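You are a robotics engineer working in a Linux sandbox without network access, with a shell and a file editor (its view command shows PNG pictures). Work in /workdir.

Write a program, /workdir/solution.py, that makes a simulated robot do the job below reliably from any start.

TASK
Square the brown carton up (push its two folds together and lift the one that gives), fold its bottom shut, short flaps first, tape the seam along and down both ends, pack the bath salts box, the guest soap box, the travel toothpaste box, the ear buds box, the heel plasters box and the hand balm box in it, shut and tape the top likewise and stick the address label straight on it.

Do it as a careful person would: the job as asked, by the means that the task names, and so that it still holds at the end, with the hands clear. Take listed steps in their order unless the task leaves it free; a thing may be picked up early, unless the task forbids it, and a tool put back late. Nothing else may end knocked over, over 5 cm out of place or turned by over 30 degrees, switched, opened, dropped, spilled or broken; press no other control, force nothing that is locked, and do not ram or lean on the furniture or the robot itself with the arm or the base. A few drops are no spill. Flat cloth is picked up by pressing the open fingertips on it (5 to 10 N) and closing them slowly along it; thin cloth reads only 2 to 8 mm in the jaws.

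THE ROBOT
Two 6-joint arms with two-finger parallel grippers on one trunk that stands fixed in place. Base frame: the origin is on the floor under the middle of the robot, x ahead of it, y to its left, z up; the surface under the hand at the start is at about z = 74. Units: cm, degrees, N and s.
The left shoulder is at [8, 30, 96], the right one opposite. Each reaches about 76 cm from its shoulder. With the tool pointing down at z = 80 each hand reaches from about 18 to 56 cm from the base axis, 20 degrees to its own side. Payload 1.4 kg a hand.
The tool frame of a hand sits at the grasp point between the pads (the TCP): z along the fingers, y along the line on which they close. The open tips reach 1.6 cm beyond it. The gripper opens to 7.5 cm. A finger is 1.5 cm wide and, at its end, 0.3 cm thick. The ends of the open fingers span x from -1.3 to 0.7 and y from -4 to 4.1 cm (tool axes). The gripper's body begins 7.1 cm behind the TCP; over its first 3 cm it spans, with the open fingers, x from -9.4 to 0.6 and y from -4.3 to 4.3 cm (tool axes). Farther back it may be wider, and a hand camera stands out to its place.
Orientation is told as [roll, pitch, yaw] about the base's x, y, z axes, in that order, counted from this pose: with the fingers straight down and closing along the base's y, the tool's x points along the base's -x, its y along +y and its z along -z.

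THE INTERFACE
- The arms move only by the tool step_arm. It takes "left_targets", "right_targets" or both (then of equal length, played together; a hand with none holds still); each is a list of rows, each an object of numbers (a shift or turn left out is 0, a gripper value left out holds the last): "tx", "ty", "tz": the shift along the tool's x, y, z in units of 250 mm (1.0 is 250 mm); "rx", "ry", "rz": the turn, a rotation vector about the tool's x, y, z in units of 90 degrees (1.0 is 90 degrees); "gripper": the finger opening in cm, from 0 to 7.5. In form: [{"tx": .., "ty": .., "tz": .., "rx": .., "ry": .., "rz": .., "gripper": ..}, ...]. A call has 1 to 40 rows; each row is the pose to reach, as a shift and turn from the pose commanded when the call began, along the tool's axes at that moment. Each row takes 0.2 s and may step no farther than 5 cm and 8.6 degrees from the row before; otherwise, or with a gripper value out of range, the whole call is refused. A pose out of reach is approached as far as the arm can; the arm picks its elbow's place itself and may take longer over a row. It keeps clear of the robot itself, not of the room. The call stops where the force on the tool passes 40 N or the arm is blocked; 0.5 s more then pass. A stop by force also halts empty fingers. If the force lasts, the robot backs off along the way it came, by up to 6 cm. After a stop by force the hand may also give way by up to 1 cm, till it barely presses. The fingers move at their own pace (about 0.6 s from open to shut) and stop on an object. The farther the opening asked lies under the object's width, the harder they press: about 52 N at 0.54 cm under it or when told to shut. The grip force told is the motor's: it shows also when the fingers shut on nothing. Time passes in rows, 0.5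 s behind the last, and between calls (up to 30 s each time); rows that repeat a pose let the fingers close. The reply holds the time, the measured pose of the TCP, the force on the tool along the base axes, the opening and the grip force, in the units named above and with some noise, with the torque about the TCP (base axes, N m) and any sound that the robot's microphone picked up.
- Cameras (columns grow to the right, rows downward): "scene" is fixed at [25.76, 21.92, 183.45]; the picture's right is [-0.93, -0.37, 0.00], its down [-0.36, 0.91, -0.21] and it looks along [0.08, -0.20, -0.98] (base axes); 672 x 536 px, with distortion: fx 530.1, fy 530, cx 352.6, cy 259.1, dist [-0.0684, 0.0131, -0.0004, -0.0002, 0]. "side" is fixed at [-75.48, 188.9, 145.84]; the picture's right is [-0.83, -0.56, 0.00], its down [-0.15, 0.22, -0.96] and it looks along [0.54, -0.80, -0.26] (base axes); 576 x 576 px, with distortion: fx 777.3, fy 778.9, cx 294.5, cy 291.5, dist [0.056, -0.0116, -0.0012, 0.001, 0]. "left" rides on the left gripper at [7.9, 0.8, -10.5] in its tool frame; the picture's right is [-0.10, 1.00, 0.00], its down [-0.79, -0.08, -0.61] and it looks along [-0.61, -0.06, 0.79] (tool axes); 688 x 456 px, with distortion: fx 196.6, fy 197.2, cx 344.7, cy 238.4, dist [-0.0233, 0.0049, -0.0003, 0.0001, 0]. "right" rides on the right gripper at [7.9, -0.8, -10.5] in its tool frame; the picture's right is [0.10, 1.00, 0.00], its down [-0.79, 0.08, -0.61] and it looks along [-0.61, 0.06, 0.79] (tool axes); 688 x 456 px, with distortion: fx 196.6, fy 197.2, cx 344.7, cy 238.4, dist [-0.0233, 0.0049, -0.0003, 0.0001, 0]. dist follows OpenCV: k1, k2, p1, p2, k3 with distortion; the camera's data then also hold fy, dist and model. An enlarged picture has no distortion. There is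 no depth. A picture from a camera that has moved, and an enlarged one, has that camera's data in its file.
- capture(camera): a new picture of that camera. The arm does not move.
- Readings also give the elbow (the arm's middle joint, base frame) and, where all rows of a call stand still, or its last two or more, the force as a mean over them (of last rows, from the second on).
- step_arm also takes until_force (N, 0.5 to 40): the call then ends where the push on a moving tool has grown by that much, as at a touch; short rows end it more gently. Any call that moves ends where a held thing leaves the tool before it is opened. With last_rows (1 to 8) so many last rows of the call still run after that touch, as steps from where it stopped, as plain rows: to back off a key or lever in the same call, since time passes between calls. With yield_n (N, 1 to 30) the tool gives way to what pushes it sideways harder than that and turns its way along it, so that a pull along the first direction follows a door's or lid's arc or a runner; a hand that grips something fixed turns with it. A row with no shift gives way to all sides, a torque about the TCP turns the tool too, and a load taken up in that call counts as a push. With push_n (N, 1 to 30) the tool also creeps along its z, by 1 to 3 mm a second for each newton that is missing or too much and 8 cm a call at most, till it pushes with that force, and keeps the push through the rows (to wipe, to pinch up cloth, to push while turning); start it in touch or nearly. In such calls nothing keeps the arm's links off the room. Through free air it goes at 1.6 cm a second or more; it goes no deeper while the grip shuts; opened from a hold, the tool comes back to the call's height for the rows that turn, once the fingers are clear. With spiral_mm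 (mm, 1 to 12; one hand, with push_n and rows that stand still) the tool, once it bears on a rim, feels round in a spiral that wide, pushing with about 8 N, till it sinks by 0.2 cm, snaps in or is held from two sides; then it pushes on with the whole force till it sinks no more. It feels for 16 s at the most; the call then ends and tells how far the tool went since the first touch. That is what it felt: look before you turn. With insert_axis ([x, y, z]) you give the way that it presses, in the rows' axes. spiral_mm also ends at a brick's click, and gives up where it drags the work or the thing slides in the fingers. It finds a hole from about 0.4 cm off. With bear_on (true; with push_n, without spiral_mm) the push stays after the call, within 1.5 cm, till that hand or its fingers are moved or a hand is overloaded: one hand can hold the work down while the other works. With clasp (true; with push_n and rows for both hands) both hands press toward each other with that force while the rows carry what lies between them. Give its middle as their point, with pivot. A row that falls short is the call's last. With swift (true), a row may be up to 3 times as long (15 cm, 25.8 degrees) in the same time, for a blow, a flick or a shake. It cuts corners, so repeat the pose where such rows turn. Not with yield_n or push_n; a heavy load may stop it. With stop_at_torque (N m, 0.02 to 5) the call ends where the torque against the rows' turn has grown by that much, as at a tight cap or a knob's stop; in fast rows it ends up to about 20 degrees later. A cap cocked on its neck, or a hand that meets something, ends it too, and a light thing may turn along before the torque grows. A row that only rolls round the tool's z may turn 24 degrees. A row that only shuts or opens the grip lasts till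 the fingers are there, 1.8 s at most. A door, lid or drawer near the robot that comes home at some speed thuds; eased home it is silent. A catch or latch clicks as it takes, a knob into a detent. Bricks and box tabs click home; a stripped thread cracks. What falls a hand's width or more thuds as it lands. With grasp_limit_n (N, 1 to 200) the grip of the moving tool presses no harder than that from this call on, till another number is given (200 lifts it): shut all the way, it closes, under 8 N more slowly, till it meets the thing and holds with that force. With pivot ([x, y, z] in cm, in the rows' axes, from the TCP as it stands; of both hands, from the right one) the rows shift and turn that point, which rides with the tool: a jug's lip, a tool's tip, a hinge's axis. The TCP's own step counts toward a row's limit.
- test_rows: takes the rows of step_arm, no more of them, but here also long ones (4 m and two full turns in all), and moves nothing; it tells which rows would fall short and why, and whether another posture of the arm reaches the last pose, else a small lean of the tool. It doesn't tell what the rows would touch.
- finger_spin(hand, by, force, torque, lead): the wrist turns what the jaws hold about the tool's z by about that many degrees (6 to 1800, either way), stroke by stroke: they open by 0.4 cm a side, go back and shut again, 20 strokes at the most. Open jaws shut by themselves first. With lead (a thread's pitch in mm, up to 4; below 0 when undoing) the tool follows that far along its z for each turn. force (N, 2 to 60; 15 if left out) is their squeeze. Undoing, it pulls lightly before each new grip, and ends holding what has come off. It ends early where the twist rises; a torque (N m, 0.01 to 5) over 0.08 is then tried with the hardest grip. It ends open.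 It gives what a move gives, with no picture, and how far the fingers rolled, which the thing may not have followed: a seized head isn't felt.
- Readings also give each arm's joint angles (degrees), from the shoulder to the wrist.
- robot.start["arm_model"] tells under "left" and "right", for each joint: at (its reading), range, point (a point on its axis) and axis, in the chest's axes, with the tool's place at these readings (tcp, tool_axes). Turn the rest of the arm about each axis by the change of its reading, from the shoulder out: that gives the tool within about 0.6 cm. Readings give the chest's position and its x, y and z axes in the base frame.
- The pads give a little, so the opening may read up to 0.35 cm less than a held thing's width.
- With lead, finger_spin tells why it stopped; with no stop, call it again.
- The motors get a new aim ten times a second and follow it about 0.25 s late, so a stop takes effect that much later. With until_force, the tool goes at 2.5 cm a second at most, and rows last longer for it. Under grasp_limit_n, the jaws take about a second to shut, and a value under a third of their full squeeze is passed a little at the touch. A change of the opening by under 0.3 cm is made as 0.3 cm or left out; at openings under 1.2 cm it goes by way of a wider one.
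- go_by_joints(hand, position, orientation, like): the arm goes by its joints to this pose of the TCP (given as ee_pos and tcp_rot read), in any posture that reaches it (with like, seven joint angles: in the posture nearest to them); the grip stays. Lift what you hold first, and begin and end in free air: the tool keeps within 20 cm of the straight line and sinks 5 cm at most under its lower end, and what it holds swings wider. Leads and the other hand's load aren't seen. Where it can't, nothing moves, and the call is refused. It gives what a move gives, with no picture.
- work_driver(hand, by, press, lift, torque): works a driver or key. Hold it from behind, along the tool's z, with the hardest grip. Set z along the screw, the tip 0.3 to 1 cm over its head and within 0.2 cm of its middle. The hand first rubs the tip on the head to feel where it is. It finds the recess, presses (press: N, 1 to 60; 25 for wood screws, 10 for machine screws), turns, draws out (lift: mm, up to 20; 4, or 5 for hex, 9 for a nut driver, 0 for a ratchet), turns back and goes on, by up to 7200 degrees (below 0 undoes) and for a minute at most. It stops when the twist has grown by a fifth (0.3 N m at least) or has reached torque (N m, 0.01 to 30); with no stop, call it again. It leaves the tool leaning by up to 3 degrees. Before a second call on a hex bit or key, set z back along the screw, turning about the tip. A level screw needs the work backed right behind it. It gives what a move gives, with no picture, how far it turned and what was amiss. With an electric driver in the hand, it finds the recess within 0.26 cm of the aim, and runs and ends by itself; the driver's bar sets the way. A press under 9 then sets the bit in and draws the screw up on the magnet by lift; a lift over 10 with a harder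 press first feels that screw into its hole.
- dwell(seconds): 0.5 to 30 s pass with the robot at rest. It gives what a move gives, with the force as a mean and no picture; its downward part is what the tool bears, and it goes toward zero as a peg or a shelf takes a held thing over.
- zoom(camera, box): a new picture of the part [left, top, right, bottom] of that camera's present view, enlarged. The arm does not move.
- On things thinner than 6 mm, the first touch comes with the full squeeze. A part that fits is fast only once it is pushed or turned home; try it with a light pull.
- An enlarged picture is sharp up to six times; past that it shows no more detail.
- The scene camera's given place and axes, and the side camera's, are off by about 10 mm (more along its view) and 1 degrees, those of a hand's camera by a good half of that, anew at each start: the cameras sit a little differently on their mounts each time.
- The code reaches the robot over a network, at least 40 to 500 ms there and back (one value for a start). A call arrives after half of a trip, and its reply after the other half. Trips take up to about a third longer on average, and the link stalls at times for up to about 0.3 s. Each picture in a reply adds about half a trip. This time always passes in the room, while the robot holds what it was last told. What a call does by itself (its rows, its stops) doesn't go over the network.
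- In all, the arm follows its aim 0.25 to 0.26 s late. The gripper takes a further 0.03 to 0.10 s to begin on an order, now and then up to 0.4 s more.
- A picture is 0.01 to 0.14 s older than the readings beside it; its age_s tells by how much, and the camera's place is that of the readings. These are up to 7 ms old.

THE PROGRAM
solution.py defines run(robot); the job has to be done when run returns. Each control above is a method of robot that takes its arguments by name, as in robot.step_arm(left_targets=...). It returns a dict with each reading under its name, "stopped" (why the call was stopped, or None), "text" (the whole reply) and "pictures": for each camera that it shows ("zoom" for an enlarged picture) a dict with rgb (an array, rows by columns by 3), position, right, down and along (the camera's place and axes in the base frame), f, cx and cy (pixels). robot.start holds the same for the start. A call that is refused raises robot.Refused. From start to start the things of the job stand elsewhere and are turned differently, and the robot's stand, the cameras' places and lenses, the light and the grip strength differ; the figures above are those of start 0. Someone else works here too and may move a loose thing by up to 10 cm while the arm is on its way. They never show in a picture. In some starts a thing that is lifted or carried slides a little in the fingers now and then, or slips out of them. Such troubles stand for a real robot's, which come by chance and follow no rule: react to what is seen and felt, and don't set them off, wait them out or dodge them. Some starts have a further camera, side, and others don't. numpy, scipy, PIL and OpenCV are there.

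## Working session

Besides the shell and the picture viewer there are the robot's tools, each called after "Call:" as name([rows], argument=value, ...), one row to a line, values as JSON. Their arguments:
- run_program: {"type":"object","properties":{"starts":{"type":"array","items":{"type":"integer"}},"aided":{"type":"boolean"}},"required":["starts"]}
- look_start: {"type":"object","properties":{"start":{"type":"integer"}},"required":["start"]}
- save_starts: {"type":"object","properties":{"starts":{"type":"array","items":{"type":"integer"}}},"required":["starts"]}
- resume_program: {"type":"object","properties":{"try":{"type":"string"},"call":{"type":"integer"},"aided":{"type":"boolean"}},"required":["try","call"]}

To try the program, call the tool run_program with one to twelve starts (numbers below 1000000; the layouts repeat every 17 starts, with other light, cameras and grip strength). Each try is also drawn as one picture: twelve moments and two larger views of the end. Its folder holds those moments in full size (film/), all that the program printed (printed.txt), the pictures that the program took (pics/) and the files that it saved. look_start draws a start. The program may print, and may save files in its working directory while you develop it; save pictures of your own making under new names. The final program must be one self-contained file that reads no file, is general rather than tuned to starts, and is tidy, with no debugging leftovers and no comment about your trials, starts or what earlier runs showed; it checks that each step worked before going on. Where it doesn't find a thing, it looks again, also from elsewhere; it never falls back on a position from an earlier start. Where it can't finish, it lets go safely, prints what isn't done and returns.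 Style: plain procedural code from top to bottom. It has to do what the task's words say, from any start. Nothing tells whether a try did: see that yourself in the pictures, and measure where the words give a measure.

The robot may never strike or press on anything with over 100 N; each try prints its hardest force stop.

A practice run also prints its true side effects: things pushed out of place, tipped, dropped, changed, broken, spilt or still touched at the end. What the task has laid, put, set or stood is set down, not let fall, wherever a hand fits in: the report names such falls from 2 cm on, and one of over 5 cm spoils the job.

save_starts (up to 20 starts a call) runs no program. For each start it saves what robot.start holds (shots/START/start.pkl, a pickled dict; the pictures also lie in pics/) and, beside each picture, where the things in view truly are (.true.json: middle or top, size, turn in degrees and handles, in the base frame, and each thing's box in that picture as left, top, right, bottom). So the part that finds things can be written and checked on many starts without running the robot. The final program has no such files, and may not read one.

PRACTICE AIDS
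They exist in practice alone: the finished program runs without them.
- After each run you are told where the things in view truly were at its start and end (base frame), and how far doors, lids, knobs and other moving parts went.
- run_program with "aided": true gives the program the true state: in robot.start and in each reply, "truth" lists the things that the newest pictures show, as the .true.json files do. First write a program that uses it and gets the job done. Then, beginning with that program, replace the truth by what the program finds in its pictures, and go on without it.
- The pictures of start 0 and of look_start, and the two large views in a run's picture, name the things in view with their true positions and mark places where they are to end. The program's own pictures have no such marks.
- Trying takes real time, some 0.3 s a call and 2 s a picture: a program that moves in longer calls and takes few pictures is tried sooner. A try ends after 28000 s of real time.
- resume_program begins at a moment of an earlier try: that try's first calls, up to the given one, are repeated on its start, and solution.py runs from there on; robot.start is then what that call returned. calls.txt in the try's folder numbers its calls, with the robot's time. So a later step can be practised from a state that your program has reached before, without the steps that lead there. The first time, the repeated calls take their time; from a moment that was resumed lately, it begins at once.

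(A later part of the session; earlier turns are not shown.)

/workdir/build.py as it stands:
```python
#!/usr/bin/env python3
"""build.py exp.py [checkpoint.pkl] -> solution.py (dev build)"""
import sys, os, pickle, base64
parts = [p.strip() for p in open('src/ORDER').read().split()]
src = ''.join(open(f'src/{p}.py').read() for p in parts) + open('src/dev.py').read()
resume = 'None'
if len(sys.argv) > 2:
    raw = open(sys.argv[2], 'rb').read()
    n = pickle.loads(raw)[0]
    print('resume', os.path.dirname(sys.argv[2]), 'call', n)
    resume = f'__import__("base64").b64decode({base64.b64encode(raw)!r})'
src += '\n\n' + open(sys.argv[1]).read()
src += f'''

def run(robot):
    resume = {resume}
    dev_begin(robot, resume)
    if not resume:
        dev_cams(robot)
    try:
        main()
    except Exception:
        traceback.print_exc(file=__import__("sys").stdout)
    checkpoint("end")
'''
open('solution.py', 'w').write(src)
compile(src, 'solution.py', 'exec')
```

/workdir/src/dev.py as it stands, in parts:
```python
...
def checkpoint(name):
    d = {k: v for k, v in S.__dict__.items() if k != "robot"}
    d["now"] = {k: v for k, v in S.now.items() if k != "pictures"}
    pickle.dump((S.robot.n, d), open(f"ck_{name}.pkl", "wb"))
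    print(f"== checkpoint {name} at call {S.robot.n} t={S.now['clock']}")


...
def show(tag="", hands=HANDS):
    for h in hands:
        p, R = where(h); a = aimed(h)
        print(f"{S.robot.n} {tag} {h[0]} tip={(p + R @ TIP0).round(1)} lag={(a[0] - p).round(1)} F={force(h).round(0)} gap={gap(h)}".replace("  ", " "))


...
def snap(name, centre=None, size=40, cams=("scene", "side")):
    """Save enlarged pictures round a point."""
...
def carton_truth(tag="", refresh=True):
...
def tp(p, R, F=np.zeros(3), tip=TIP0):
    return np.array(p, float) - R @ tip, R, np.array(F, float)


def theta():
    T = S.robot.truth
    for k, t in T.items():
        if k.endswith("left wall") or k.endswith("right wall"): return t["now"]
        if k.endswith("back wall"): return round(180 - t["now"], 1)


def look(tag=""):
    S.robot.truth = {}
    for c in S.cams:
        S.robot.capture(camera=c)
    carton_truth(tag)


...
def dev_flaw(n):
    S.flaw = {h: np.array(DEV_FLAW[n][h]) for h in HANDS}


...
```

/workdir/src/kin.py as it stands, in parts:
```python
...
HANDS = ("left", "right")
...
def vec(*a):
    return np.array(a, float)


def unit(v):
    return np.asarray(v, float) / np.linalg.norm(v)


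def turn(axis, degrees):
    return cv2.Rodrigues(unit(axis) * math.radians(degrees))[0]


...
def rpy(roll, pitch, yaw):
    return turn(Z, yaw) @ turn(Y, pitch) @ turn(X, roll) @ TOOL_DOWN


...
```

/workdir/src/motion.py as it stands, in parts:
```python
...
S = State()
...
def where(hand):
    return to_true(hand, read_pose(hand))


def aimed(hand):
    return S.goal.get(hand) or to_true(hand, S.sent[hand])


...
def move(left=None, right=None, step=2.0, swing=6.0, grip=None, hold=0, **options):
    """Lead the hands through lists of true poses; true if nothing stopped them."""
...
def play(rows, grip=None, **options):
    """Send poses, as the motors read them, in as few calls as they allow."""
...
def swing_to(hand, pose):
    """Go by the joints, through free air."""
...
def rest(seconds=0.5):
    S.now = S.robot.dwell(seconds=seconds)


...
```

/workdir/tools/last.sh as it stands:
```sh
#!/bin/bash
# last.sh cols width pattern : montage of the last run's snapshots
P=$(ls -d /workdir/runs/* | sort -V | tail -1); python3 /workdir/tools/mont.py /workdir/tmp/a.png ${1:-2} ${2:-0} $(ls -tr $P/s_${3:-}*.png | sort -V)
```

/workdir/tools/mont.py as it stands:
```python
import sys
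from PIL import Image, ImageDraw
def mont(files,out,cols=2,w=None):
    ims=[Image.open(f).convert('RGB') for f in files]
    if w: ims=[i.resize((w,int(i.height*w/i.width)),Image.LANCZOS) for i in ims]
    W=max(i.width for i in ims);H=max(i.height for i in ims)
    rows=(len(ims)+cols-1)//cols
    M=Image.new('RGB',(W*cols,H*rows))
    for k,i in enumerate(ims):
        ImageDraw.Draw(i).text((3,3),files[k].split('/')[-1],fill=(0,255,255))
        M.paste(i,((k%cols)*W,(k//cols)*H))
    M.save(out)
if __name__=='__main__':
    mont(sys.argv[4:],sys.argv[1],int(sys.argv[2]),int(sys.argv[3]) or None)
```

Call:
run_program(starts=[5], aided=true)

```text
start 5: the program ran to its end; ended at 45 s after 35 calls; force stops 0; side effects: parcel right is still touched; parcel left is still touched; picture: runs/011_start5/film.png
truly, at the start (base frame, cm): brown carton middle [50.3, 3.5, 74.2], turned -90.0 degrees; bath salts box middle [52.3, 31.6, 76.0], turned -140.0 degrees; brown carton inside top [45.8, 3.5, 81.8], turned -90.0 degrees; guest soap box middle [43.6, 20.6, 75.5], turned 149.0 degrees; travel toothpaste box middle [70.2, 3.2, 75.4], turned -93.0 degrees; ear buds box middle [60.4, -30.4, 75.9], turned 28.0 degrees; heel plasters box middle [54.5, 46.1, 75.2], turned -149.0 degrees; hand balm box middle [46.7, -31.2, 76.0], turned -75.0 degrees; address label middle [69.8, 25.5, 81.5], turned -74.0 degrees; brown carton back bottom flap middle [41.3, -11.5, 75.1], turned to 0.0 degrees (shut 90.0, open 0.0); brown carton right bottom flap middle [41.7, -15.0, 74.4], turned to -0.0 degrees (shut 90.0, open 0.0); brown carton back wall middle [50.2, -11.5, 75.1], turned to 178.0 degrees (shut 90.0, open 0.0); brown carton front bottom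 flap middle [41.4, 3.5, 74.2], turned to 0.0 degrees (shut 90.0, open 0.0); brown carton left bottom flap middle [41.8, 7.0, 74.8], turned to 0.0 degrees (shut 90.0, open 0.0); brown carton left wall middle [50.3, 7.0, 74.8], turned to 2.0 degrees (shut 90.0, open 0.0); brown carton back top flap middle [59.1, -11.5, 75.1], turned to 0.0 degrees (shut 90.0, open 0.0)
truly, at the end (base frame, cm): brown carton middle [49.2, 3.3, 74.2], turned -97.0 degrees; bath salts box middle [52.3, 31.6, 76.0], turned -140.0 degrees; brown carton inside top [44.7, 3.8, 81.8], turned -97.0 degrees; guest soap box middle [43.6, 20.6, 75.5], turned 149.0 degrees; travel toothpaste box middle [70.2, 3.2, 75.4], turned -93.0 degrees; ear buds box middle [60.4, -30.4, 75.9], turned 28.0 degrees; heel plasters box middle [54.5, 46.1, 75.2], turned -149.0 degrees; hand balm box middle [46.7, -31.2, 76.0], turned -75.0 degrees; address label middle [69.8, 25.5, 81.5], turned -74.0 degrees; brown carton right wall middle [47.7, -9.0, 81.7], turned to 80.3 degrees (shut 90.0, open 0.0); brown carton left wall middle [50.3, 13.2, 81.8], turned to 80.3 degrees (shut 90.0, open 0.0); brown carton right top flap middle [56.2, -10.0, 81.7], turned to -0.0 degrees (shut 90.0, open 0.0); brown carton left bottom flap middle [41.8, 14.1, 81.8], turned to 0.0 degrees (shut 90.0, open 0.0); brown carton right bottom flap middle [39.3, -8.1, 81.7], turned to -0.0 degrees (shut 90.0, open 0.0); brown carton left top flap middle [58.7, 12.2, 81.8], turned to 0.0 degrees (shut 90.0, open 0.0); brown carton back wall middle [48.9, 0.8, 89.3], turned to 99.7 degrees (shut 90.0, open 0.0)
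truly, parts that move: brown carton back bottom flap turns from 90 (shut) to 0 (open) degrees: 0 at the start, 0 to 0 on the way, 0 at the end; brown carton right bottom flap turns from 90 (shut) to 0 (open) degrees: -0 at the start, -0 to -0 on the way, -0 at the end; brown carton back wall turns from 90 (shut) to 0 (open) degrees: 178 at the start, 65.5 to 178 on the way, 99.7 at the end; brown carton front bottom flap turns from 90 (shut) to 0 (open) degrees: 0 at the start, 0 to 0.4 on the way, 0.4 at the end; brown carton left bottom flap turns from 90 (shut) to 0 (open) degrees: 0 at the start, 0 to 0 on the way, 0 at the end; brown carton left wall turns from 90 (shut) to 0 (open) degrees: 2 at the start, 2 to 114.5 on the way, 80.3 at the end; brown carton back top flap turns from 90 (shut) to 0 (open) degrees: 0 at the start, 0 to 0 on the way, 0 at the end; brown carton left top flap turns from 90 (shut) to 0 (open) degrees: 0 at the start, 0 to 0 on the way, 0 at the end
f=0 lbf=0 ltf=0 lw=11 rbf=-0
11 th25 l tip=[50.3 14.3 74.3] lag=[ 0.  0.2 -0.1] F=[-1. 8. 5.] gap=0.0
11 th25 r tip=[ 49.7 -21.8 79.6] lag=[0.6 0.7 1.2] F=[ 1. -10. -1.] gap=0.0
   T  C [50.4, 3.6, 74.7] yaw -91.0 tilt 3 bbf=0 bw=165 fbf=0 lbf=0 ltf=0 lw=15 rbf=-0
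14 th35 l tip=[50.3 14.4 74.3] lag=[ 0.  0.1 -0.1] F=[-1. 6. 4.] gap=0.0
14 th35 r tip=[ 49.7 -20.3 82.1] lag=[0.6 0.5 1. ] F=[-2. -8. -2.] gap=0.0
   T  C [50.4, 3.6, 74.2] yaw -92.0 tilt 0 bbf=0 bw=148 fbf=0 lbf=0 ltf=0 lw=32 rbf=-0
15 th50 l tip=[50.3 14.5 74.3] lag=[-0.  0.1 -0.1] F=[-0. 5. 4.] gap=0.0
15 th50 r tip=[ 50. -17.  85.9] lag=[ 0.3 -0.1 0.1] F=[-7. -7. 0.] gap=0.0
   T  C [50.5, 3.5, 74.2] yaw -91.0 tilt 0 bbf=0 bw=128 fbf=0 lbf=0 ltf=0 lw=52 rbf=-0
16 th65 l tip=[50.3 14.5 74.3] lag=[-0.  0.1 -0.1] F=[0. 5. 4.] gap=0.0
16 th65 r tip=[ 50.4 -13.2 88.5] lag=[-0.1 -0.6 -0.4] F=[-7. -7. 2.] gap=0.0
   T  C [50.6, 3.5, 74.2] yaw -91.0 tilt 0 bbf=0 bw=110 fbf=0 lbf=0 ltf=0 lw=70 rbf=-0
19 th80 l tip=[50.3 14.5 74.2] lag=[-0.  0. -0.1] F=[0. 4. 2.] gap=0.0
19 th80 r tip=[49.2 -9.3 88.2] lag=[ 1.1 -0.8 1.1] F=[7. 1. 4.] gap=0.0
   T  C [50.3, 3.4, 74.3] yaw -92.0 tilt 1 bw=91 lbf=0 ltf=0 lw=89 rbf=-0 rtf=-0 rw=89
20 th90 l tip=[50.3 14.5 74.2] lag=[-0.  0. -0.1] F=[-4. 4. 3.] gap=0.0
20 th90 r tip=[48.4 -7.2 87.6] lag=[ 2. -0.2 1.9] F=[4. 1. 2.] gap=0.0
   T  C [49.9, 3.4, 74.3] yaw -94.0 tilt 1 bw=83 lbf=0 ltf=0 lw=97 rbf=-0 rtf=-0 rw=97
23 th100 l tip=[50.3 14.5 74.2] lag=[-0.  0. -0.1] F=[-3. 4. 4.] gap=0.0
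23 th100 r tip=[47.5 -5.3 87.2] lag=[2.8 0.5 2.1] F=[5. 2. 2.] gap=0.0
   T  C [49.2, 3.4, 74.3] yaw -97.0 tilt 1 bbf=0 bw=75 lbf=0 ltf=0 lw=105 rbf=-0 rw=105
24 th110 l tip=[50.3 14.5 74.2] lag=[-0.  0. -0.1] F=[-4. 3. 4.] gap=0.0
24 th110 r tip=[46.6 -4.3 86.6] lag=[3.7 2. 2. ] F=[5. 0. 3.] gap=0.0
   T  C [48.4, 2.3, 74.5] yaw -100.0 tilt 2 bbf=0 bw=66 lbf=0 ltf=0 lw=114 rbf=-0 rw=114
== checkpoint open at call 26 t=30.8
   T 100 C [48.3, 2.4, 74.3] yaw -100.0 tilt 1 bbf=0 bw=69 fbf=0 lbf=0 ltf=0 lw=111 rbf=-0
   T 90 C [48.8, 3.3, 74.2] yaw -98.0 tilt 0 bbf=0 bw=79 fbf=0 lbf=0 ltf=0 lw=101 rbf=-0
   T 80 C [49.0, 3.3, 74.2] yaw -97.0 tilt 0 bbf=0 bw=86 fbf=0 lbf=0 ltf=0 lw=94 rbf=-0
   T 70 C [49.2, 3.3, 74.2] yaw -97.0 tilt 0 btf=0 bw=93 fbf=0 lbf=0 ltf=0 lw=87 rbf=-0
   T 60 C [49.2, 3.3, 74.2] yaw -97.0 tilt 0 btf=0 bw=100 fbf=0 lbf=0 ltf=0 lw=80 rbf=-0
   T  C [49.2, 3.3, 74.2] yaw -97.0 tilt 0 btf=0 bw=100 fbf=0 lbf=0 ltf=0 lw=80 rbf=-0
== checkpoint end at call 35 t=44.3
```

```bash
cd /workdir && tools/last.sh 2 900
```

```text
(no output)
```

View /workdir/tmp/a.png

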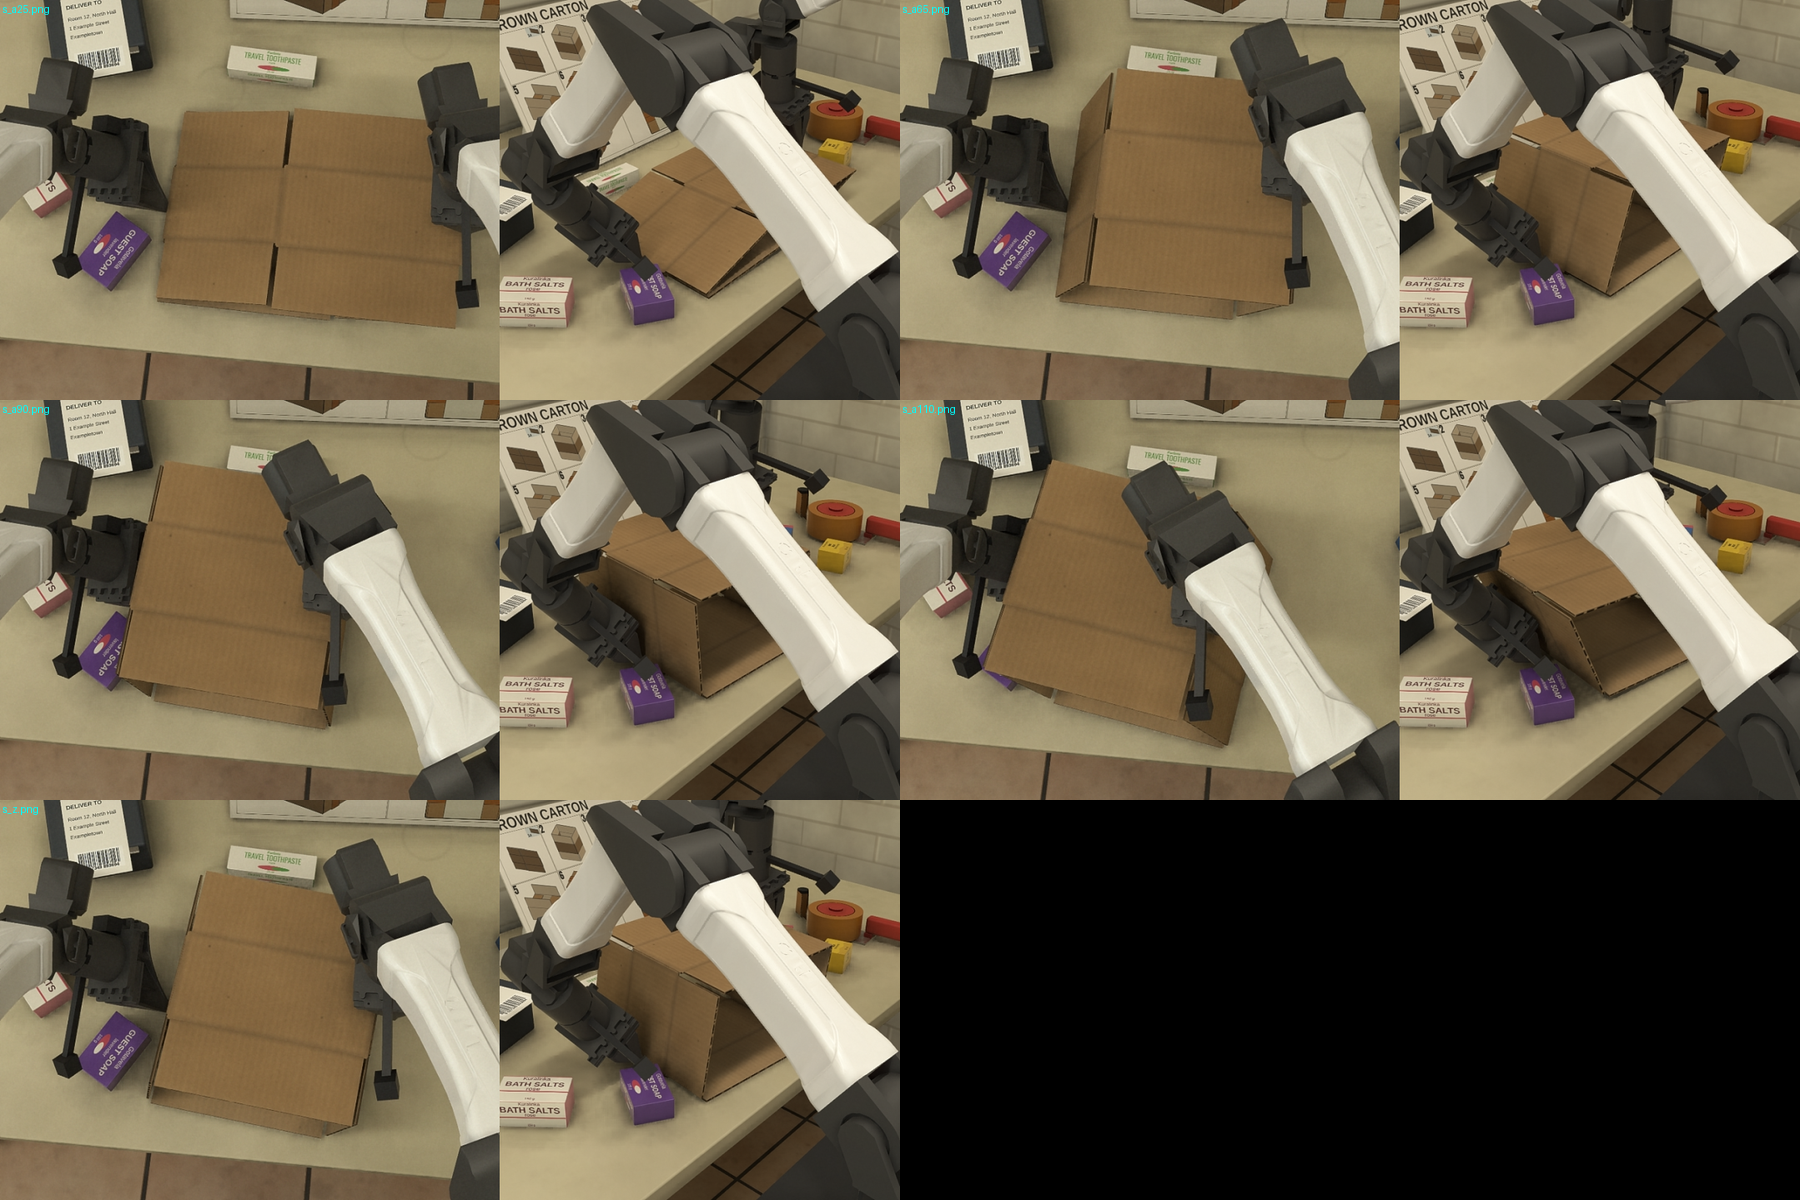

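```bash
cd /workdir && cat > exp/e7.py <<'EOF'
def main():
    p,R=aimed('right')[:2]
    p=where('right')[0]
    move(right=[(p+vec(0,-6,0),R),(p+vec(0,-12,-3),R),(p+vec(0,-18,-3),R)],step=1.5); look()
    for k in range(3):
        rest(3); carton_truth()
    snap('z',vec(50,0,80),60)
EOF
python3 build.py exp/e7.py runs/011_start5/ck_open.pkl; tail -5 runs/011_start5/calls.txt; sed -n 24,28p runs/011_start5/calls.txt
```

```text
resume runs/011_start5 call 26
31 39.4 s step_arm
32 40.8 s step_arm
33 44.3 s dwell
34 44.4 s zoom
35 44.5 s zoom
24 30.8 s step_arm
25 30.8 s zoom
26 30.9 s zoom
27 33.9 s dwell
28 35.2 s step_arm
```

Call:
resume_program(try="runs/011_start5", call=26, aided=true)

```text
start 5: the program ran to its end; ended at 46 s after 8 calls; force stops 0; side effects: none; picture: runs/012_start5/film.png
truly, at the start (base frame, cm): brown carton middle [50.3, 3.5, 74.2], turned -90.0 degrees; bath salts box middle [52.3, 31.6, 76.0], turned -140.0 degrees; brown carton inside top [45.8, 3.5, 81.8], turned -90.0 degrees; guest soap box middle [43.6, 20.6, 75.5], turned 149.0 degrees; travel toothpaste box middle [70.2, 3.2, 75.4], turned -93.0 degrees; ear buds box middle [60.4, -30.4, 75.9], turned 28.0 degrees; heel plasters box middle [54.5, 46.1, 75.2], turned -149.0 degrees; hand balm box middle [46.7, -31.2, 76.0], turned -75.0 degrees; address label middle [69.8, 25.5, 81.5], turned -74.0 degrees; brown carton back bottom flap middle [41.3, -11.5, 75.1], turned to 0.0 degrees (shut 90.0, open 0.0); brown carton right bottom flap middle [41.7, -15.0, 74.4], turned to -0.0 degrees (shut 90.0, open 0.0); brown carton back wall middle [50.2, -11.5, 75.1], turned to 178.0 degrees (shut 90.0, open 0.0); brown carton front bottom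 flap middle [41.4, 3.5, 74.2], turned to 0.0 degrees (shut 90.0, open 0.0); brown carton left bottom flap middle [41.8, 7.0, 74.8], turned to 0.0 degrees (shut 90.0, open 0.0); brown carton left wall middle [50.3, 7.0, 74.8], turned to 2.0 degrees (shut 90.0, open 0.0); brown carton back top flap middle [59.1, -11.5, 75.1], turned to 0.0 degrees (shut 90.0, open 0.0)
truly, at the end (base frame, cm): brown carton middle [48.8, 2.6, 74.2], turned -97.0 degrees; bath salts box middle [52.3, 31.6, 76.0], turned -140.0 degrees; guest soap box middle [43.6, 20.6, 75.5], turned 149.0 degrees; travel toothpaste box middle [70.2, 3.2, 75.4], turned -93.0 degrees; ear buds box middle [60.4, -30.4, 75.9], turned 28.0 degrees; heel plasters box middle [54.5, 46.1, 75.2], turned -149.0 degrees; hand balm box middle [46.7, -31.2, 76.0], turned -75.0 degrees; address label middle [69.8, 25.5, 81.5], turned -74.0 degrees; brown carton left wall middle [49.7, 9.4, 80.6], turned to 54.7 degrees (shut 90.0, open 0.0); brown carton right wall middle [46.8, -12.7, 80.4], turned to 54.7 degrees (shut 90.0, open 0.0); brown carton left bottom flap middle [41.3, 10.5, 80.6], turned to 0.0 degrees (shut 90.0, open 0.0); brown carton left top flap middle [58.1, 8.3, 80.6], turned to 0.0 degrees (shut 90.0, open 0.0); brown carton right top flap middle [55.2, -13.8, 80.4], turned to -0.0 degrees (shut 90.0, open 0.0); brown carton right bottom flap middle [38.4, -11.6, 80.4], turned to -0.0 degrees (shut 90.0, open 0.0); brown carton front bottom flap middle [40.0, 3.8, 74.2], turned to 0.4 degrees (shut 90.0, open 0.0); brown carton front top flap middle [57.6, 1.5, 74.2], turned to 0.1 degrees (shut 90.0, open 0.0)
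truly, parts that move: brown carton back bottom flap turns from 90 (shut) to 0 (open) degrees: 0 at the start, 0 to 0 on the way, 0 at the end; brown carton right bottom flap turns from 90 (shut) to 0 (open) degrees: -0 at the start, -0 to -0 on the way, -0 at the end; brown carton back wall turns from 90 (shut) to 0 (open) degrees: 178 at the start, 65.7 to 178 on the way, 125 at the end; brown carton front bottom flap turns from 90 (shut) to 0 (open) degrees: 0 at the start, 0 to 0.4 on the way, 0.4 at the end; brown carton left bottom flap turns from 90 (shut) to 0 (open) degrees: 0 at the start, 0 to 0 on the way, 0 at the end; brown carton left wall turns from 90 (shut) to 0 (open) degrees: 2 at the start, 2 to 114.3 on the way, 54.7 at the end; brown carton back top flap turns from 90 (shut) to 0 (open) degrees: 0 at the start, 0 to 0 on the way, 0 at the end; brown carton left top flap turns from 90 (shut) to 0 (open) degrees: 0 at the start, 0 to 0 on the way, 0 at the end
   T  C [48.8, 2.7, 74.2] yaw -98.0 tilt 0 fbf=0 lbf=0 ltf=0 lw=55 rbf=-0 rtf=-0 rw=55
   T  C [48.8, 2.7, 74.2] yaw -98.0 tilt 0 fbf=0 lbf=0 ltf=0 lw=55 rbf=-0 rtf=-0 rw=55
   T  C [48.8, 2.6, 74.2] yaw -97.0 tilt 0 fbf=0 lbf=0 ltf=0 lw=55 rbf=-0 rtf=-0 rw=55
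   T  C [48.8, 2.6, 74.2] yaw -97.0 tilt 0 fbf=0 lbf=0 ltf=0 lw=55 rbf=-0 rtf=-0 rw=55
== checkpoint end at call 34 t=45.5
```

```bash
cd /workdir && cat > exp/e8.py <<'EOF'
def frame():
    c=S.robot.truth['brown carton']; C=np.array(c['centre']); C[2]=74
    u=turn(Z,c['yaw'])@X
    return C,u,np.cross(Z,u),turn(Z,c['yaw']+90)
def corner(B,u,th):
    return B+15*(math.cos(math.radians(th))*u+math.sin(math.radians(th))*Z)+0.5*Z
def main():
    dev_flaw(5)
    play({h:[S.sent[h]]*4 for h in HANDS},{'left':0,'right':0})
    C,u,v,G=frame(); A=C-11*u; B=C+11*u
    tl,tr,zl,zr=-40,-12,0.2,0.7
    RL=G@rpy(tl,-8,0); RR=G@rpy(tr,-20,0)
    swing_to('left',tp(A-1.5*u+8*Z,RL)); swing_to('right',tp(B+16.5*u+8*Z,RR))
    move([tp(A-1.5*u+3*Z,RL)],[tp(B+16.5*u+3*Z,RR)])
    move([tp(A-1*u+zl*Z,RL,-3*Z),tp(A+zl*Z,RL,6*u-2*Z)],[tp(B+16*u+0.5*Z,RR,-3*Z),tp(B+15*u+zr*Z,RR,-6*u)],step=0.7,hold=1)
    for F,h in ((10,0),(10,2.5),(14,2.5),(18,2.5),(22,2.5)):
        d=unit(-37*u-h*Z)
        move([tp(A+zl*Z,RL,-F*d-2*Z)],[tp(B+15*u+(zr+h)*Z,RR,F*d)],step=0.7,hold=2)
        print(F,theta(),S.robot.truth['brown carton']['tilt'])
        if theta()>3.5: break
    for th,F in ((15,14),(25,10),(35,8),(50,6),(65,5),(80,4),(90,3)):
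        D=corner(B,u,th)-0.7*Z*(th>30)
        d=unit(A-D)
        if th>30: RR=G@rpy(tr,-30,0)
        move([tp(A+zl*Z,RL,-F*d*[1,1,0]-3*Z)],[tp(D,RR,F*d)],step=1,hold=1)
    show('90'); carton_truth()
    # slide the carton to the right with the left finger
    move([tp(A+zl*Z+16*u,RL)],[tp(D+16*u,RR)],step=1,hold=1); look('slid')
    snap('a',C+5*Z,70)
    move([tp(A+zl*Z+13*u+2*Z,RL),tp(A+25*Z,RL)],[tp(D+24*u,RR)]); look('free')
    checkpoint('slid')
    RR=G@rpy(10,-30,0)
    for top in (110,125,140,155,170):
        C,u,v,G=frame(); B=C+11*u; t0=theta()
        if abs(t0-90)<90:
            D=corner(B,u,t0)
            move(right=[tp(D+3*u+3*Z,RR),tp(D-5*u+3*Z,RR),tp(D-5*u+0.3*Z,RR)])
            move(right=[tp(corner(B,u,t)-5*u+0.3*Z,RR,-4*Z) for t in np.arange(t0,top+1,5)],step=1,hold=2); look(f'top{top}'); show()
            snap(f'b{top}',C+5*Z,70)
            t1=theta()
            move(right=[tp(corner(B,u,t)-5*u+0.3*Z+(t1-t)*0.04*Z,RR,-1*Z) for t in np.arange(t1,t1-70,-5)],step=1.5,hold=2); look(f'back')
            p=where('right')[0]; move(right=[(p+2*Z+5*u,RR)]); look('free')
EOF
python3 build.py exp/e8.py
```

```text
(no output)
```

Call:
run_program(starts=[5], aided=true)

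```text
start 5: the program ran to its end; ended at 134 s after 75 calls; force stops 0; side effects: parcel left is still touched; picture: runs/013_start5/film.png
truly, at the start (base frame, cm): brown carton middle [50.3, 3.5, 74.2], turned -90.0 degrees; bath salts box middle [52.3, 31.6, 76.0], turned -140.0 degrees; brown carton inside top [45.8, 3.5, 81.8], turned -90.0 degrees; guest soap box middle [43.6, 20.6, 75.5], turned 149.0 degrees; travel toothpaste box middle [70.2, 3.2, 75.4], turned -93.0 degrees; ear buds box middle [60.4, -30.4, 75.9], turned 28.0 degrees; heel plasters box middle [54.5, 46.1, 75.2], turned -149.0 degrees; hand balm box middle [46.7, -31.2, 76.0], turned -75.0 degrees; address label middle [69.8, 25.5, 81.5], turned -74.0 degrees; brown carton back bottom flap middle [41.3, -11.5, 75.1], turned to 0.0 degrees (shut 90.0, open 0.0); brown carton right bottom flap middle [41.7, -15.0, 74.4], turned to -0.0 degrees (shut 90.0, open 0.0); brown carton back wall middle [50.2, -11.5, 75.1], turned to 178.0 degrees (shut 90.0, open 0.0); brown carton front bottom flap middle [41.4, 3.5, 74.2], turned to 0.0 degrees (shut 90.0, open 0.0); brown carton left bottom flap middle [41.8, 7.0, 74.8], turned to 0.0 degrees (shut 90.0, open 0.0); brown carton left wall middle [50.3, 7.0, 74.8], turned to 2.0 degrees (shut 90.0, open 0.0); brown carton back top flap middle [59.1, -11.5, 75.1], turned to 0.0 degrees (shut 90.0, open 0.0)
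truly, at the end (base frame, cm): bath salts box middle [52.3, 31.6, 76.0], turned -140.0 degrees; brown carton inside top [50.3, -31.0, 83.9], turned 158.0 degrees; guest soap box middle [43.6, 20.6, 75.5], turned 149.0 degrees; travel toothpaste box middle [71.4, 3.2, 75.4], turned -84.0 degrees; ear buds box middle [65.6, -40.9, 75.9], turned -12.0 degrees; heel plasters box middle [54.5, 46.1, 75.2], turned -149.0 degrees; hand balm box middle [54.7, -43.2, 76.0], turned -13.0 degrees; address label middle [69.8, 25.5, 81.5], turned -74.0 degrees; brown carton left bottom flap middle [54.9, -30.3, 77.1], turned to -1.5 degrees (shut 90.0, open 0.0); brown carton left wall middle [51.8, -37.9, 79.0], turned to 6.8 degrees (shut 90.0, open 0.0); brown carton front bottom flap middle [51.7, -28.9, 75.6], turned to 2.2 degrees (shut 90.0, open 0.0); brown carton left top flap middle [48.6, -45.5, 81.2], turned to -1.2 degrees (shut 90.0, open 0.0); red tape gun middle [48.5, -50.7, 76.9], turned -13.0 degrees; brown carton front top flap middle [45.1, -44.8, 79.8], turned to 1.2 degrees (shut 90.0, open 0.0); brown carton back bottom flap middle [38.0, -22.9, 76.7], turned to -1.3 degrees (shut 90.0, open 0.0); brown carton back wall middle [34.7, -30.8, 78.8], turned to 173.2 degrees (shut 90.0, open 0.0)
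truly, parts that move: brown carton back bottom flap turns from 90 (shut) to 0 (open) degrees: 0 at the start, -7.6 to 3.3 on the way, -1.3 at the end; brown carton right bottom flap turns from 90 (shut) to 0 (open) degrees: -0 at the start, -2.7 to -0 on the way, -1.5 at the end; brown carton back wall turns from 90 (shut) to 0 (open) degrees: 178 at the start, 85.5 to 178 on the way, 173.2 at the end; brown carton front bottom flap turns from 90 (shut) to 0 (open) degrees: 0 at the start, 0 to 8.5 on the way, 2.2 at the end; brown carton left bottom flap turns from 90 (shut) to 0 (open) degrees: 0 at the start, -7.9 to 0 on the way, -1.5 at the end; brown carton left wall turns from 90 (shut) to 0 (open) degrees: 2 at the start, 2 to 94.5 on the way, 6.8 at the end; brown carton back top flap turns from 90 (shut) to 0 (open) degrees: 0 at the start, -4.1 to 0 on the way, -0.3 at the end; brown carton left top flap turns from 90 (shut) to 0 (open) degrees: 0 at the start, -3.8 to 0 on the way, -1.2 at the end
10 2.0 0
10 2.0 2
14 2.0 2
18 8.0 0
16 90 l tip=[50.5 14.6 74.2] lag=[-0.1 -0.1 -0. ] F=[-5. 2. 4.] gap=0.0
16 90 r tip=[50.4 -7.2 89.5] lag=[-0.1 -0.3 -0.7] F=[-4. -6. 2.] gap=0.0
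   T  C [50.7, 3.4, 74.3] yaw -91.0 tilt 1 bbf=0 bw=86 fbf=0 lbf=0 ltf=0 lw=94 rbf=-0
   T slid C [50.8, -11.5, 74.3] yaw -92.0 tilt 1 bbf=0 bw=91 fbf=0 lbf=0 ltf=0 lw=89 rbf=-0
   T free C [50.7, -11.0, 74.2] yaw -91.0 tilt 0 bbf=0 btf=0 bw=139 fbf=0 rbf=-0 rtf=1
== checkpoint slid at call 24 t=35.2
   T top110 C [50.2, -10.1, 74.2] yaw -92.0 tilt 0 bbf=0 btf=0 bw=145 fbf=0 lbf=-0 ltf=0 lw=35
28 l tip=[50.4 14.5 99.3] lag=[-0.1 0. -0.3] F=[-5. -1. -2.] gap=0.0
28 r tip=[ 49.2 -13.5 87.5] lag=[1.4 0.7 1.6] F=[-5. -2. -0.] gap=0.0
   T back C [51.8, -9.7, 78.3] yaw -81.0 tilt 3 bbf=1 btf=-2 bw=178 fbf=0 ftf=0 rbf=-1
   T free C [54.8, -10.8, 75.5] yaw -90.0 tilt 6 bbf=1 btf=-1 bw=173 fbf=0 ftf=0 rbf=-1
   T top125 C [62.9, -6.9, 76.2] yaw -120.0 tilt 7 bbf=1 btf=-1 bw=165 fbf=0 lbf=0 lw=15 rbf=-0
41 l tip=[50.4 14.5 99.2] lag=[-0.1 -0. -0.2] F=[-4. -1. -1.] gap=0.0
41 r tip=[53.1 -9.7 85.6] lag=[1.6 0.9 1.8] F=[-5. -3. -0.] gap=0.0
   T back C [64.1, -7.9, 77.1] yaw -108.0 tilt 1 bbf=3 btf=-2 bw=178 ftf=2 ltf=-1 lw=2 rbf=-3
   T free C [64.2, -8.2, 76.2] yaw -107.0 tilt 8 bbf=1 btf=-1 bw=168 ftf=1 ltf=-1 rbf=-0
   T top140 C [62.5, -9.5, 76.2] yaw -117.0 tilt 8 bbf=1 bw=171 fbf=0 ftf=1 lbf=-0 ltf=-1 lw=9
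54 l tip=[50.4 14.5 99.2] lag=[-0.1 -0. -0.2] F=[-3. -0. -1.] gap=0.0
54 r tip=[61.5 -5.5 82.8] lag=[4. 2. 2.2] F=[-2. -1. 2.] gap=0.0
   T back C [66.5, -17.5, 75.8] yaw -117.0 tilt 8 btf=-4 bw=178 fbf=2 ftf=4 lbf=-1 ltf=-4 lw=2
   T free C [63.9, -20.0, 76.0] yaw -119.0 tilt 9 btf=-1 bw=177 fbf=1 ftf=2 lbf=-1 ltf=-1 lw=3
   T top155 C [58.4, -25.4, 76.9] yaw -143.0 tilt 13 bbf=1 bw=174 fbf=1 ftf=1 lbf=-1 ltf=-1 lw=6
67 l tip=[50.4 14.5 99.2] lag=[-0.1 -0. -0.2] F=[-2. 1. 0.] gap=0.0
67 r tip=[ 65. -14.5 80. ] lag=[2.4 0.9 1.5] F=[-2. -0. 3.] gap=0.0
   T back bbf=-8 bw=178 fbf=8 ftf=1 lbf=-8 ltf=-1 lw=2
   T free bbf=-1 bw=173 fbf=2 ftf=1 lbf=-2 ltf=-1 lw=7
Traceback (most recent call last):
  File "solution.py", line 506, in run
    main()
    ~~~~^^
  File "solution.py", line 489, in main
    C,u,v,G=frame(); B=C+11*u; t0=theta()
            ~~~~~^^
  File "solution.py", line 457, in frame
    c=S.robot.truth['brown carton']; C=np.array(c['centre']); C[2]=74
      ~~~~~~~~~~~~~^^^^^^^^^^^^^^^^
KeyError: 'brown carton'
== checkpoint end at call 75 t=133.7
```

```bash
cd /workdir && ls runs/002_start5 runs/003_start5 runs/004_start5 runs/005_start12 tmp | head -120
```

```text
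runs/002_start5:
calls.txt
film
film.png
pics
printed.txt
solution.py

runs/003_start5:
calls.txt
ck_end.pkl
film
film.png
pics
printed.txt
s_a.png
s_b.png
s_c.png
s_d.png
s_e.png
s_f.png
s_g.png
s_h.png
solution.py

runs/004_start5:
calls.txt
ck_end.pkl
film
film.png
pics
printed.txt
s_g0.png
s_g1.png
s_g2.png
s_g3.png
s_g4.png
s_g5.png
solution.py

runs/005_start12:
calls.txt
ck_end.pkl
ck_in.pkl
ck_sq.pkl
film
film.png
pics
printed.txt
s_0.png
s_1.png
s_3.png
s_5.png
s_9.png
solution.py

tmp:
a.png
b.png
c.png
cal3.pkl
cal5.pkl
cal9.pkl
m0.png
m12.png
m6.png
o.py
```

```bash
cd /workdir && ls runs/002_start5/pics; python3 tools/mont.py tmp/a.png 4 300 runs/002_start5/pics/*.png
```

```text
000_left.json
000_left.png
000_right.json
000_right.png
000_scene.json
000_scene.png
000_side.json
000_side.png
003_scene.json
003_scene.png
004_zoom.json
004_zoom.png
005_zoom.json
005_zoom.png
006_zoom.json
006_zoom.png
007_zoom.json
007_zoom.png
008_zoom.json
008_zoom.png
009_zoom.json
009_zoom.png
010_zoom.json
010_zoom.png
011_zoom.json
011_zoom.png
012_zoom.json
012_zoom.png
013_zoom.json
013_zoom.png
```

View /workdir/tmp/a.png

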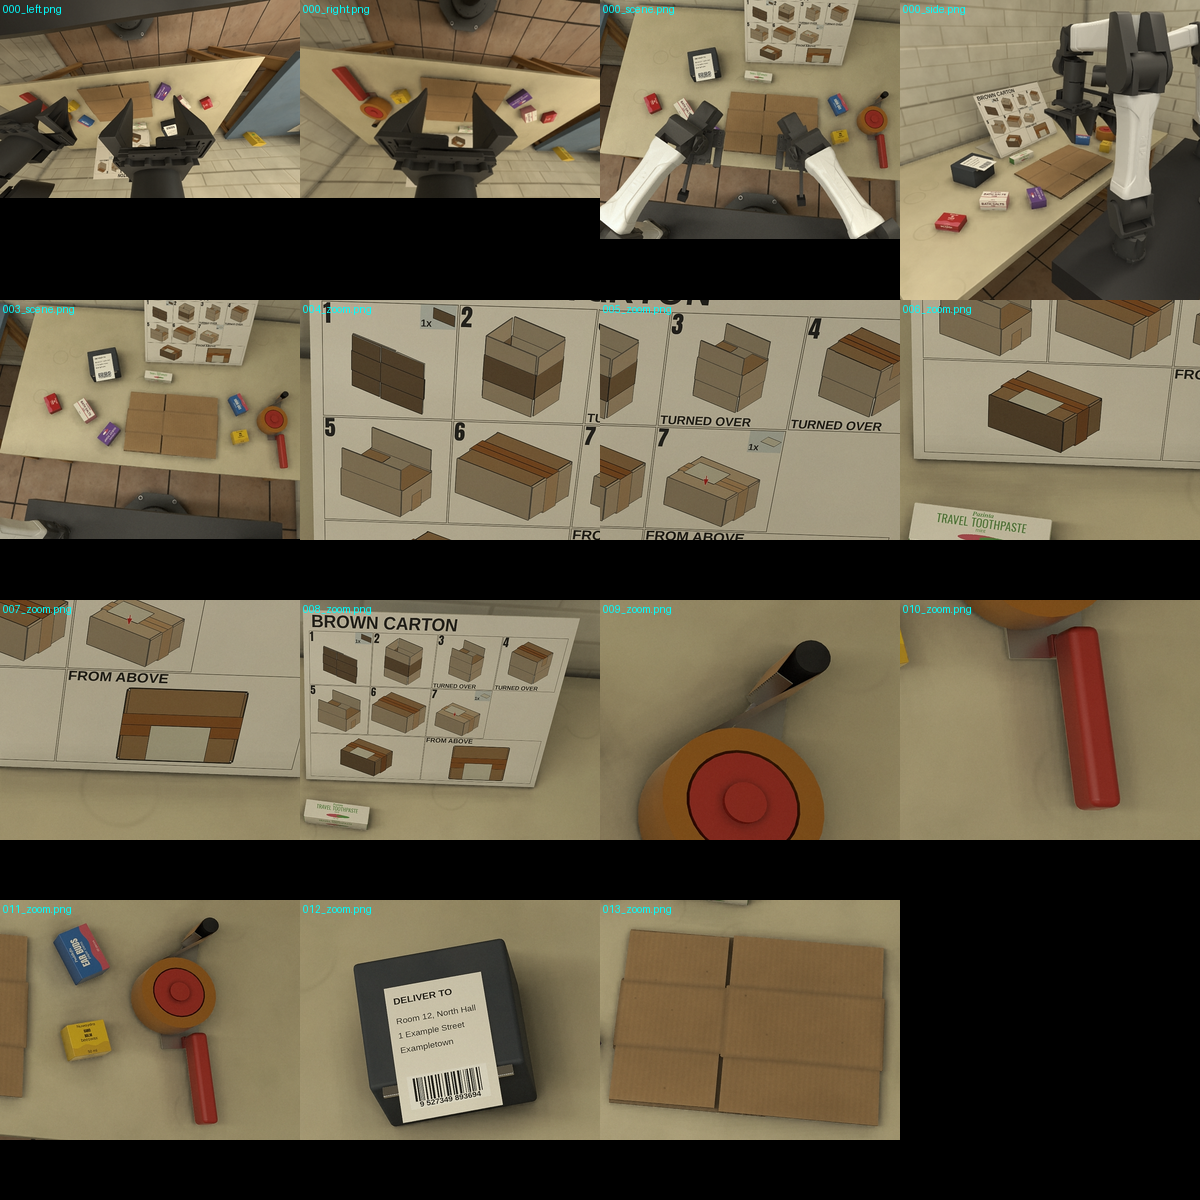

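```bash
cd /workdir && cat >> src/dev.py <<'EOF'


def frame():
    c=S.robot.truth['brown carton']; C=np.array(c['centre']); C[2]=74
    u=turn(Z,c['yaw'])@X
    return C,u,np.cross(Z,u),turn(Z,c['yaw']+90)
def cs(th): return math.cos(math.radians(th)), math.sin(math.radians(th))
def corner(B,u,th,r=15):
    c,s=cs(th)
    return B+r*(c*u+s*Z)+0.4*Z+0.35*(s*u-c*Z)
EOF
cat > exp/e9.py <<'EOF'
def main():
    look()
    for top in (135,150,165,176):
        C,u,v,G=frame(); A=C-11*u; B=C+11*u; t0=theta() or 41
        RL=G@rpy(-45,-8,0); RR=G@rpy(-5,-30,0)
        D=corner(B,u,t0,14)
        move([tp(A-2*u+4*Z,RL)],[tp(D+3*u+3*Z,RR)])
        move([tp(A-1*u+0.2*Z,RL,-2*Z),tp(A+0.2*Z,RL,-3*Z)],[tp(D+2*u-0.5*Z,RR),tp(D,RR)],step=1)
        ths=np.arange(t0,116,5)
        move([tp(A+0.2*Z,RL,2*u-3*Z)],[tp(corner(B,u,t,14),RR,3*unit(A-corner(B,u,t))) for t in ths],step=1.5,hold=1); carton_truth('115'); show()
        D=corner(B,u,ths[-1],14)
        move([tp(A+0.2*Z,RL)],[tp(D,RR,-1*u-5*Z)],hold=1)
        move([tp(A+0.2*Z+14*unit(Z-u),RL)]); carton_truth('alone')
        move(right=[tp(corner(B,u,t,14),RR,-5*Z) for t in np.linspace(ths[-1],top,8)],step=1.5,hold=2); look(f'top{top}'); show(hands=['right'])
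        snap(f'b{top}',C+5*Z,70)
        move(right=[tp(corner(B,u,t,14),RR,-2*Z) for t in np.linspace(top,top-85,14)],step=1.5,hold=2); look(f'back')
        p=where('right')[0]; move(right=[(p+2*Z+5*u,RR)]); look('free')
        checkpoint(f'set{top}')
EOF
python3 build.py exp/e9.py runs/013_start5/ck_slid.pkl
```

```text
resume runs/013_start5 call 24
```

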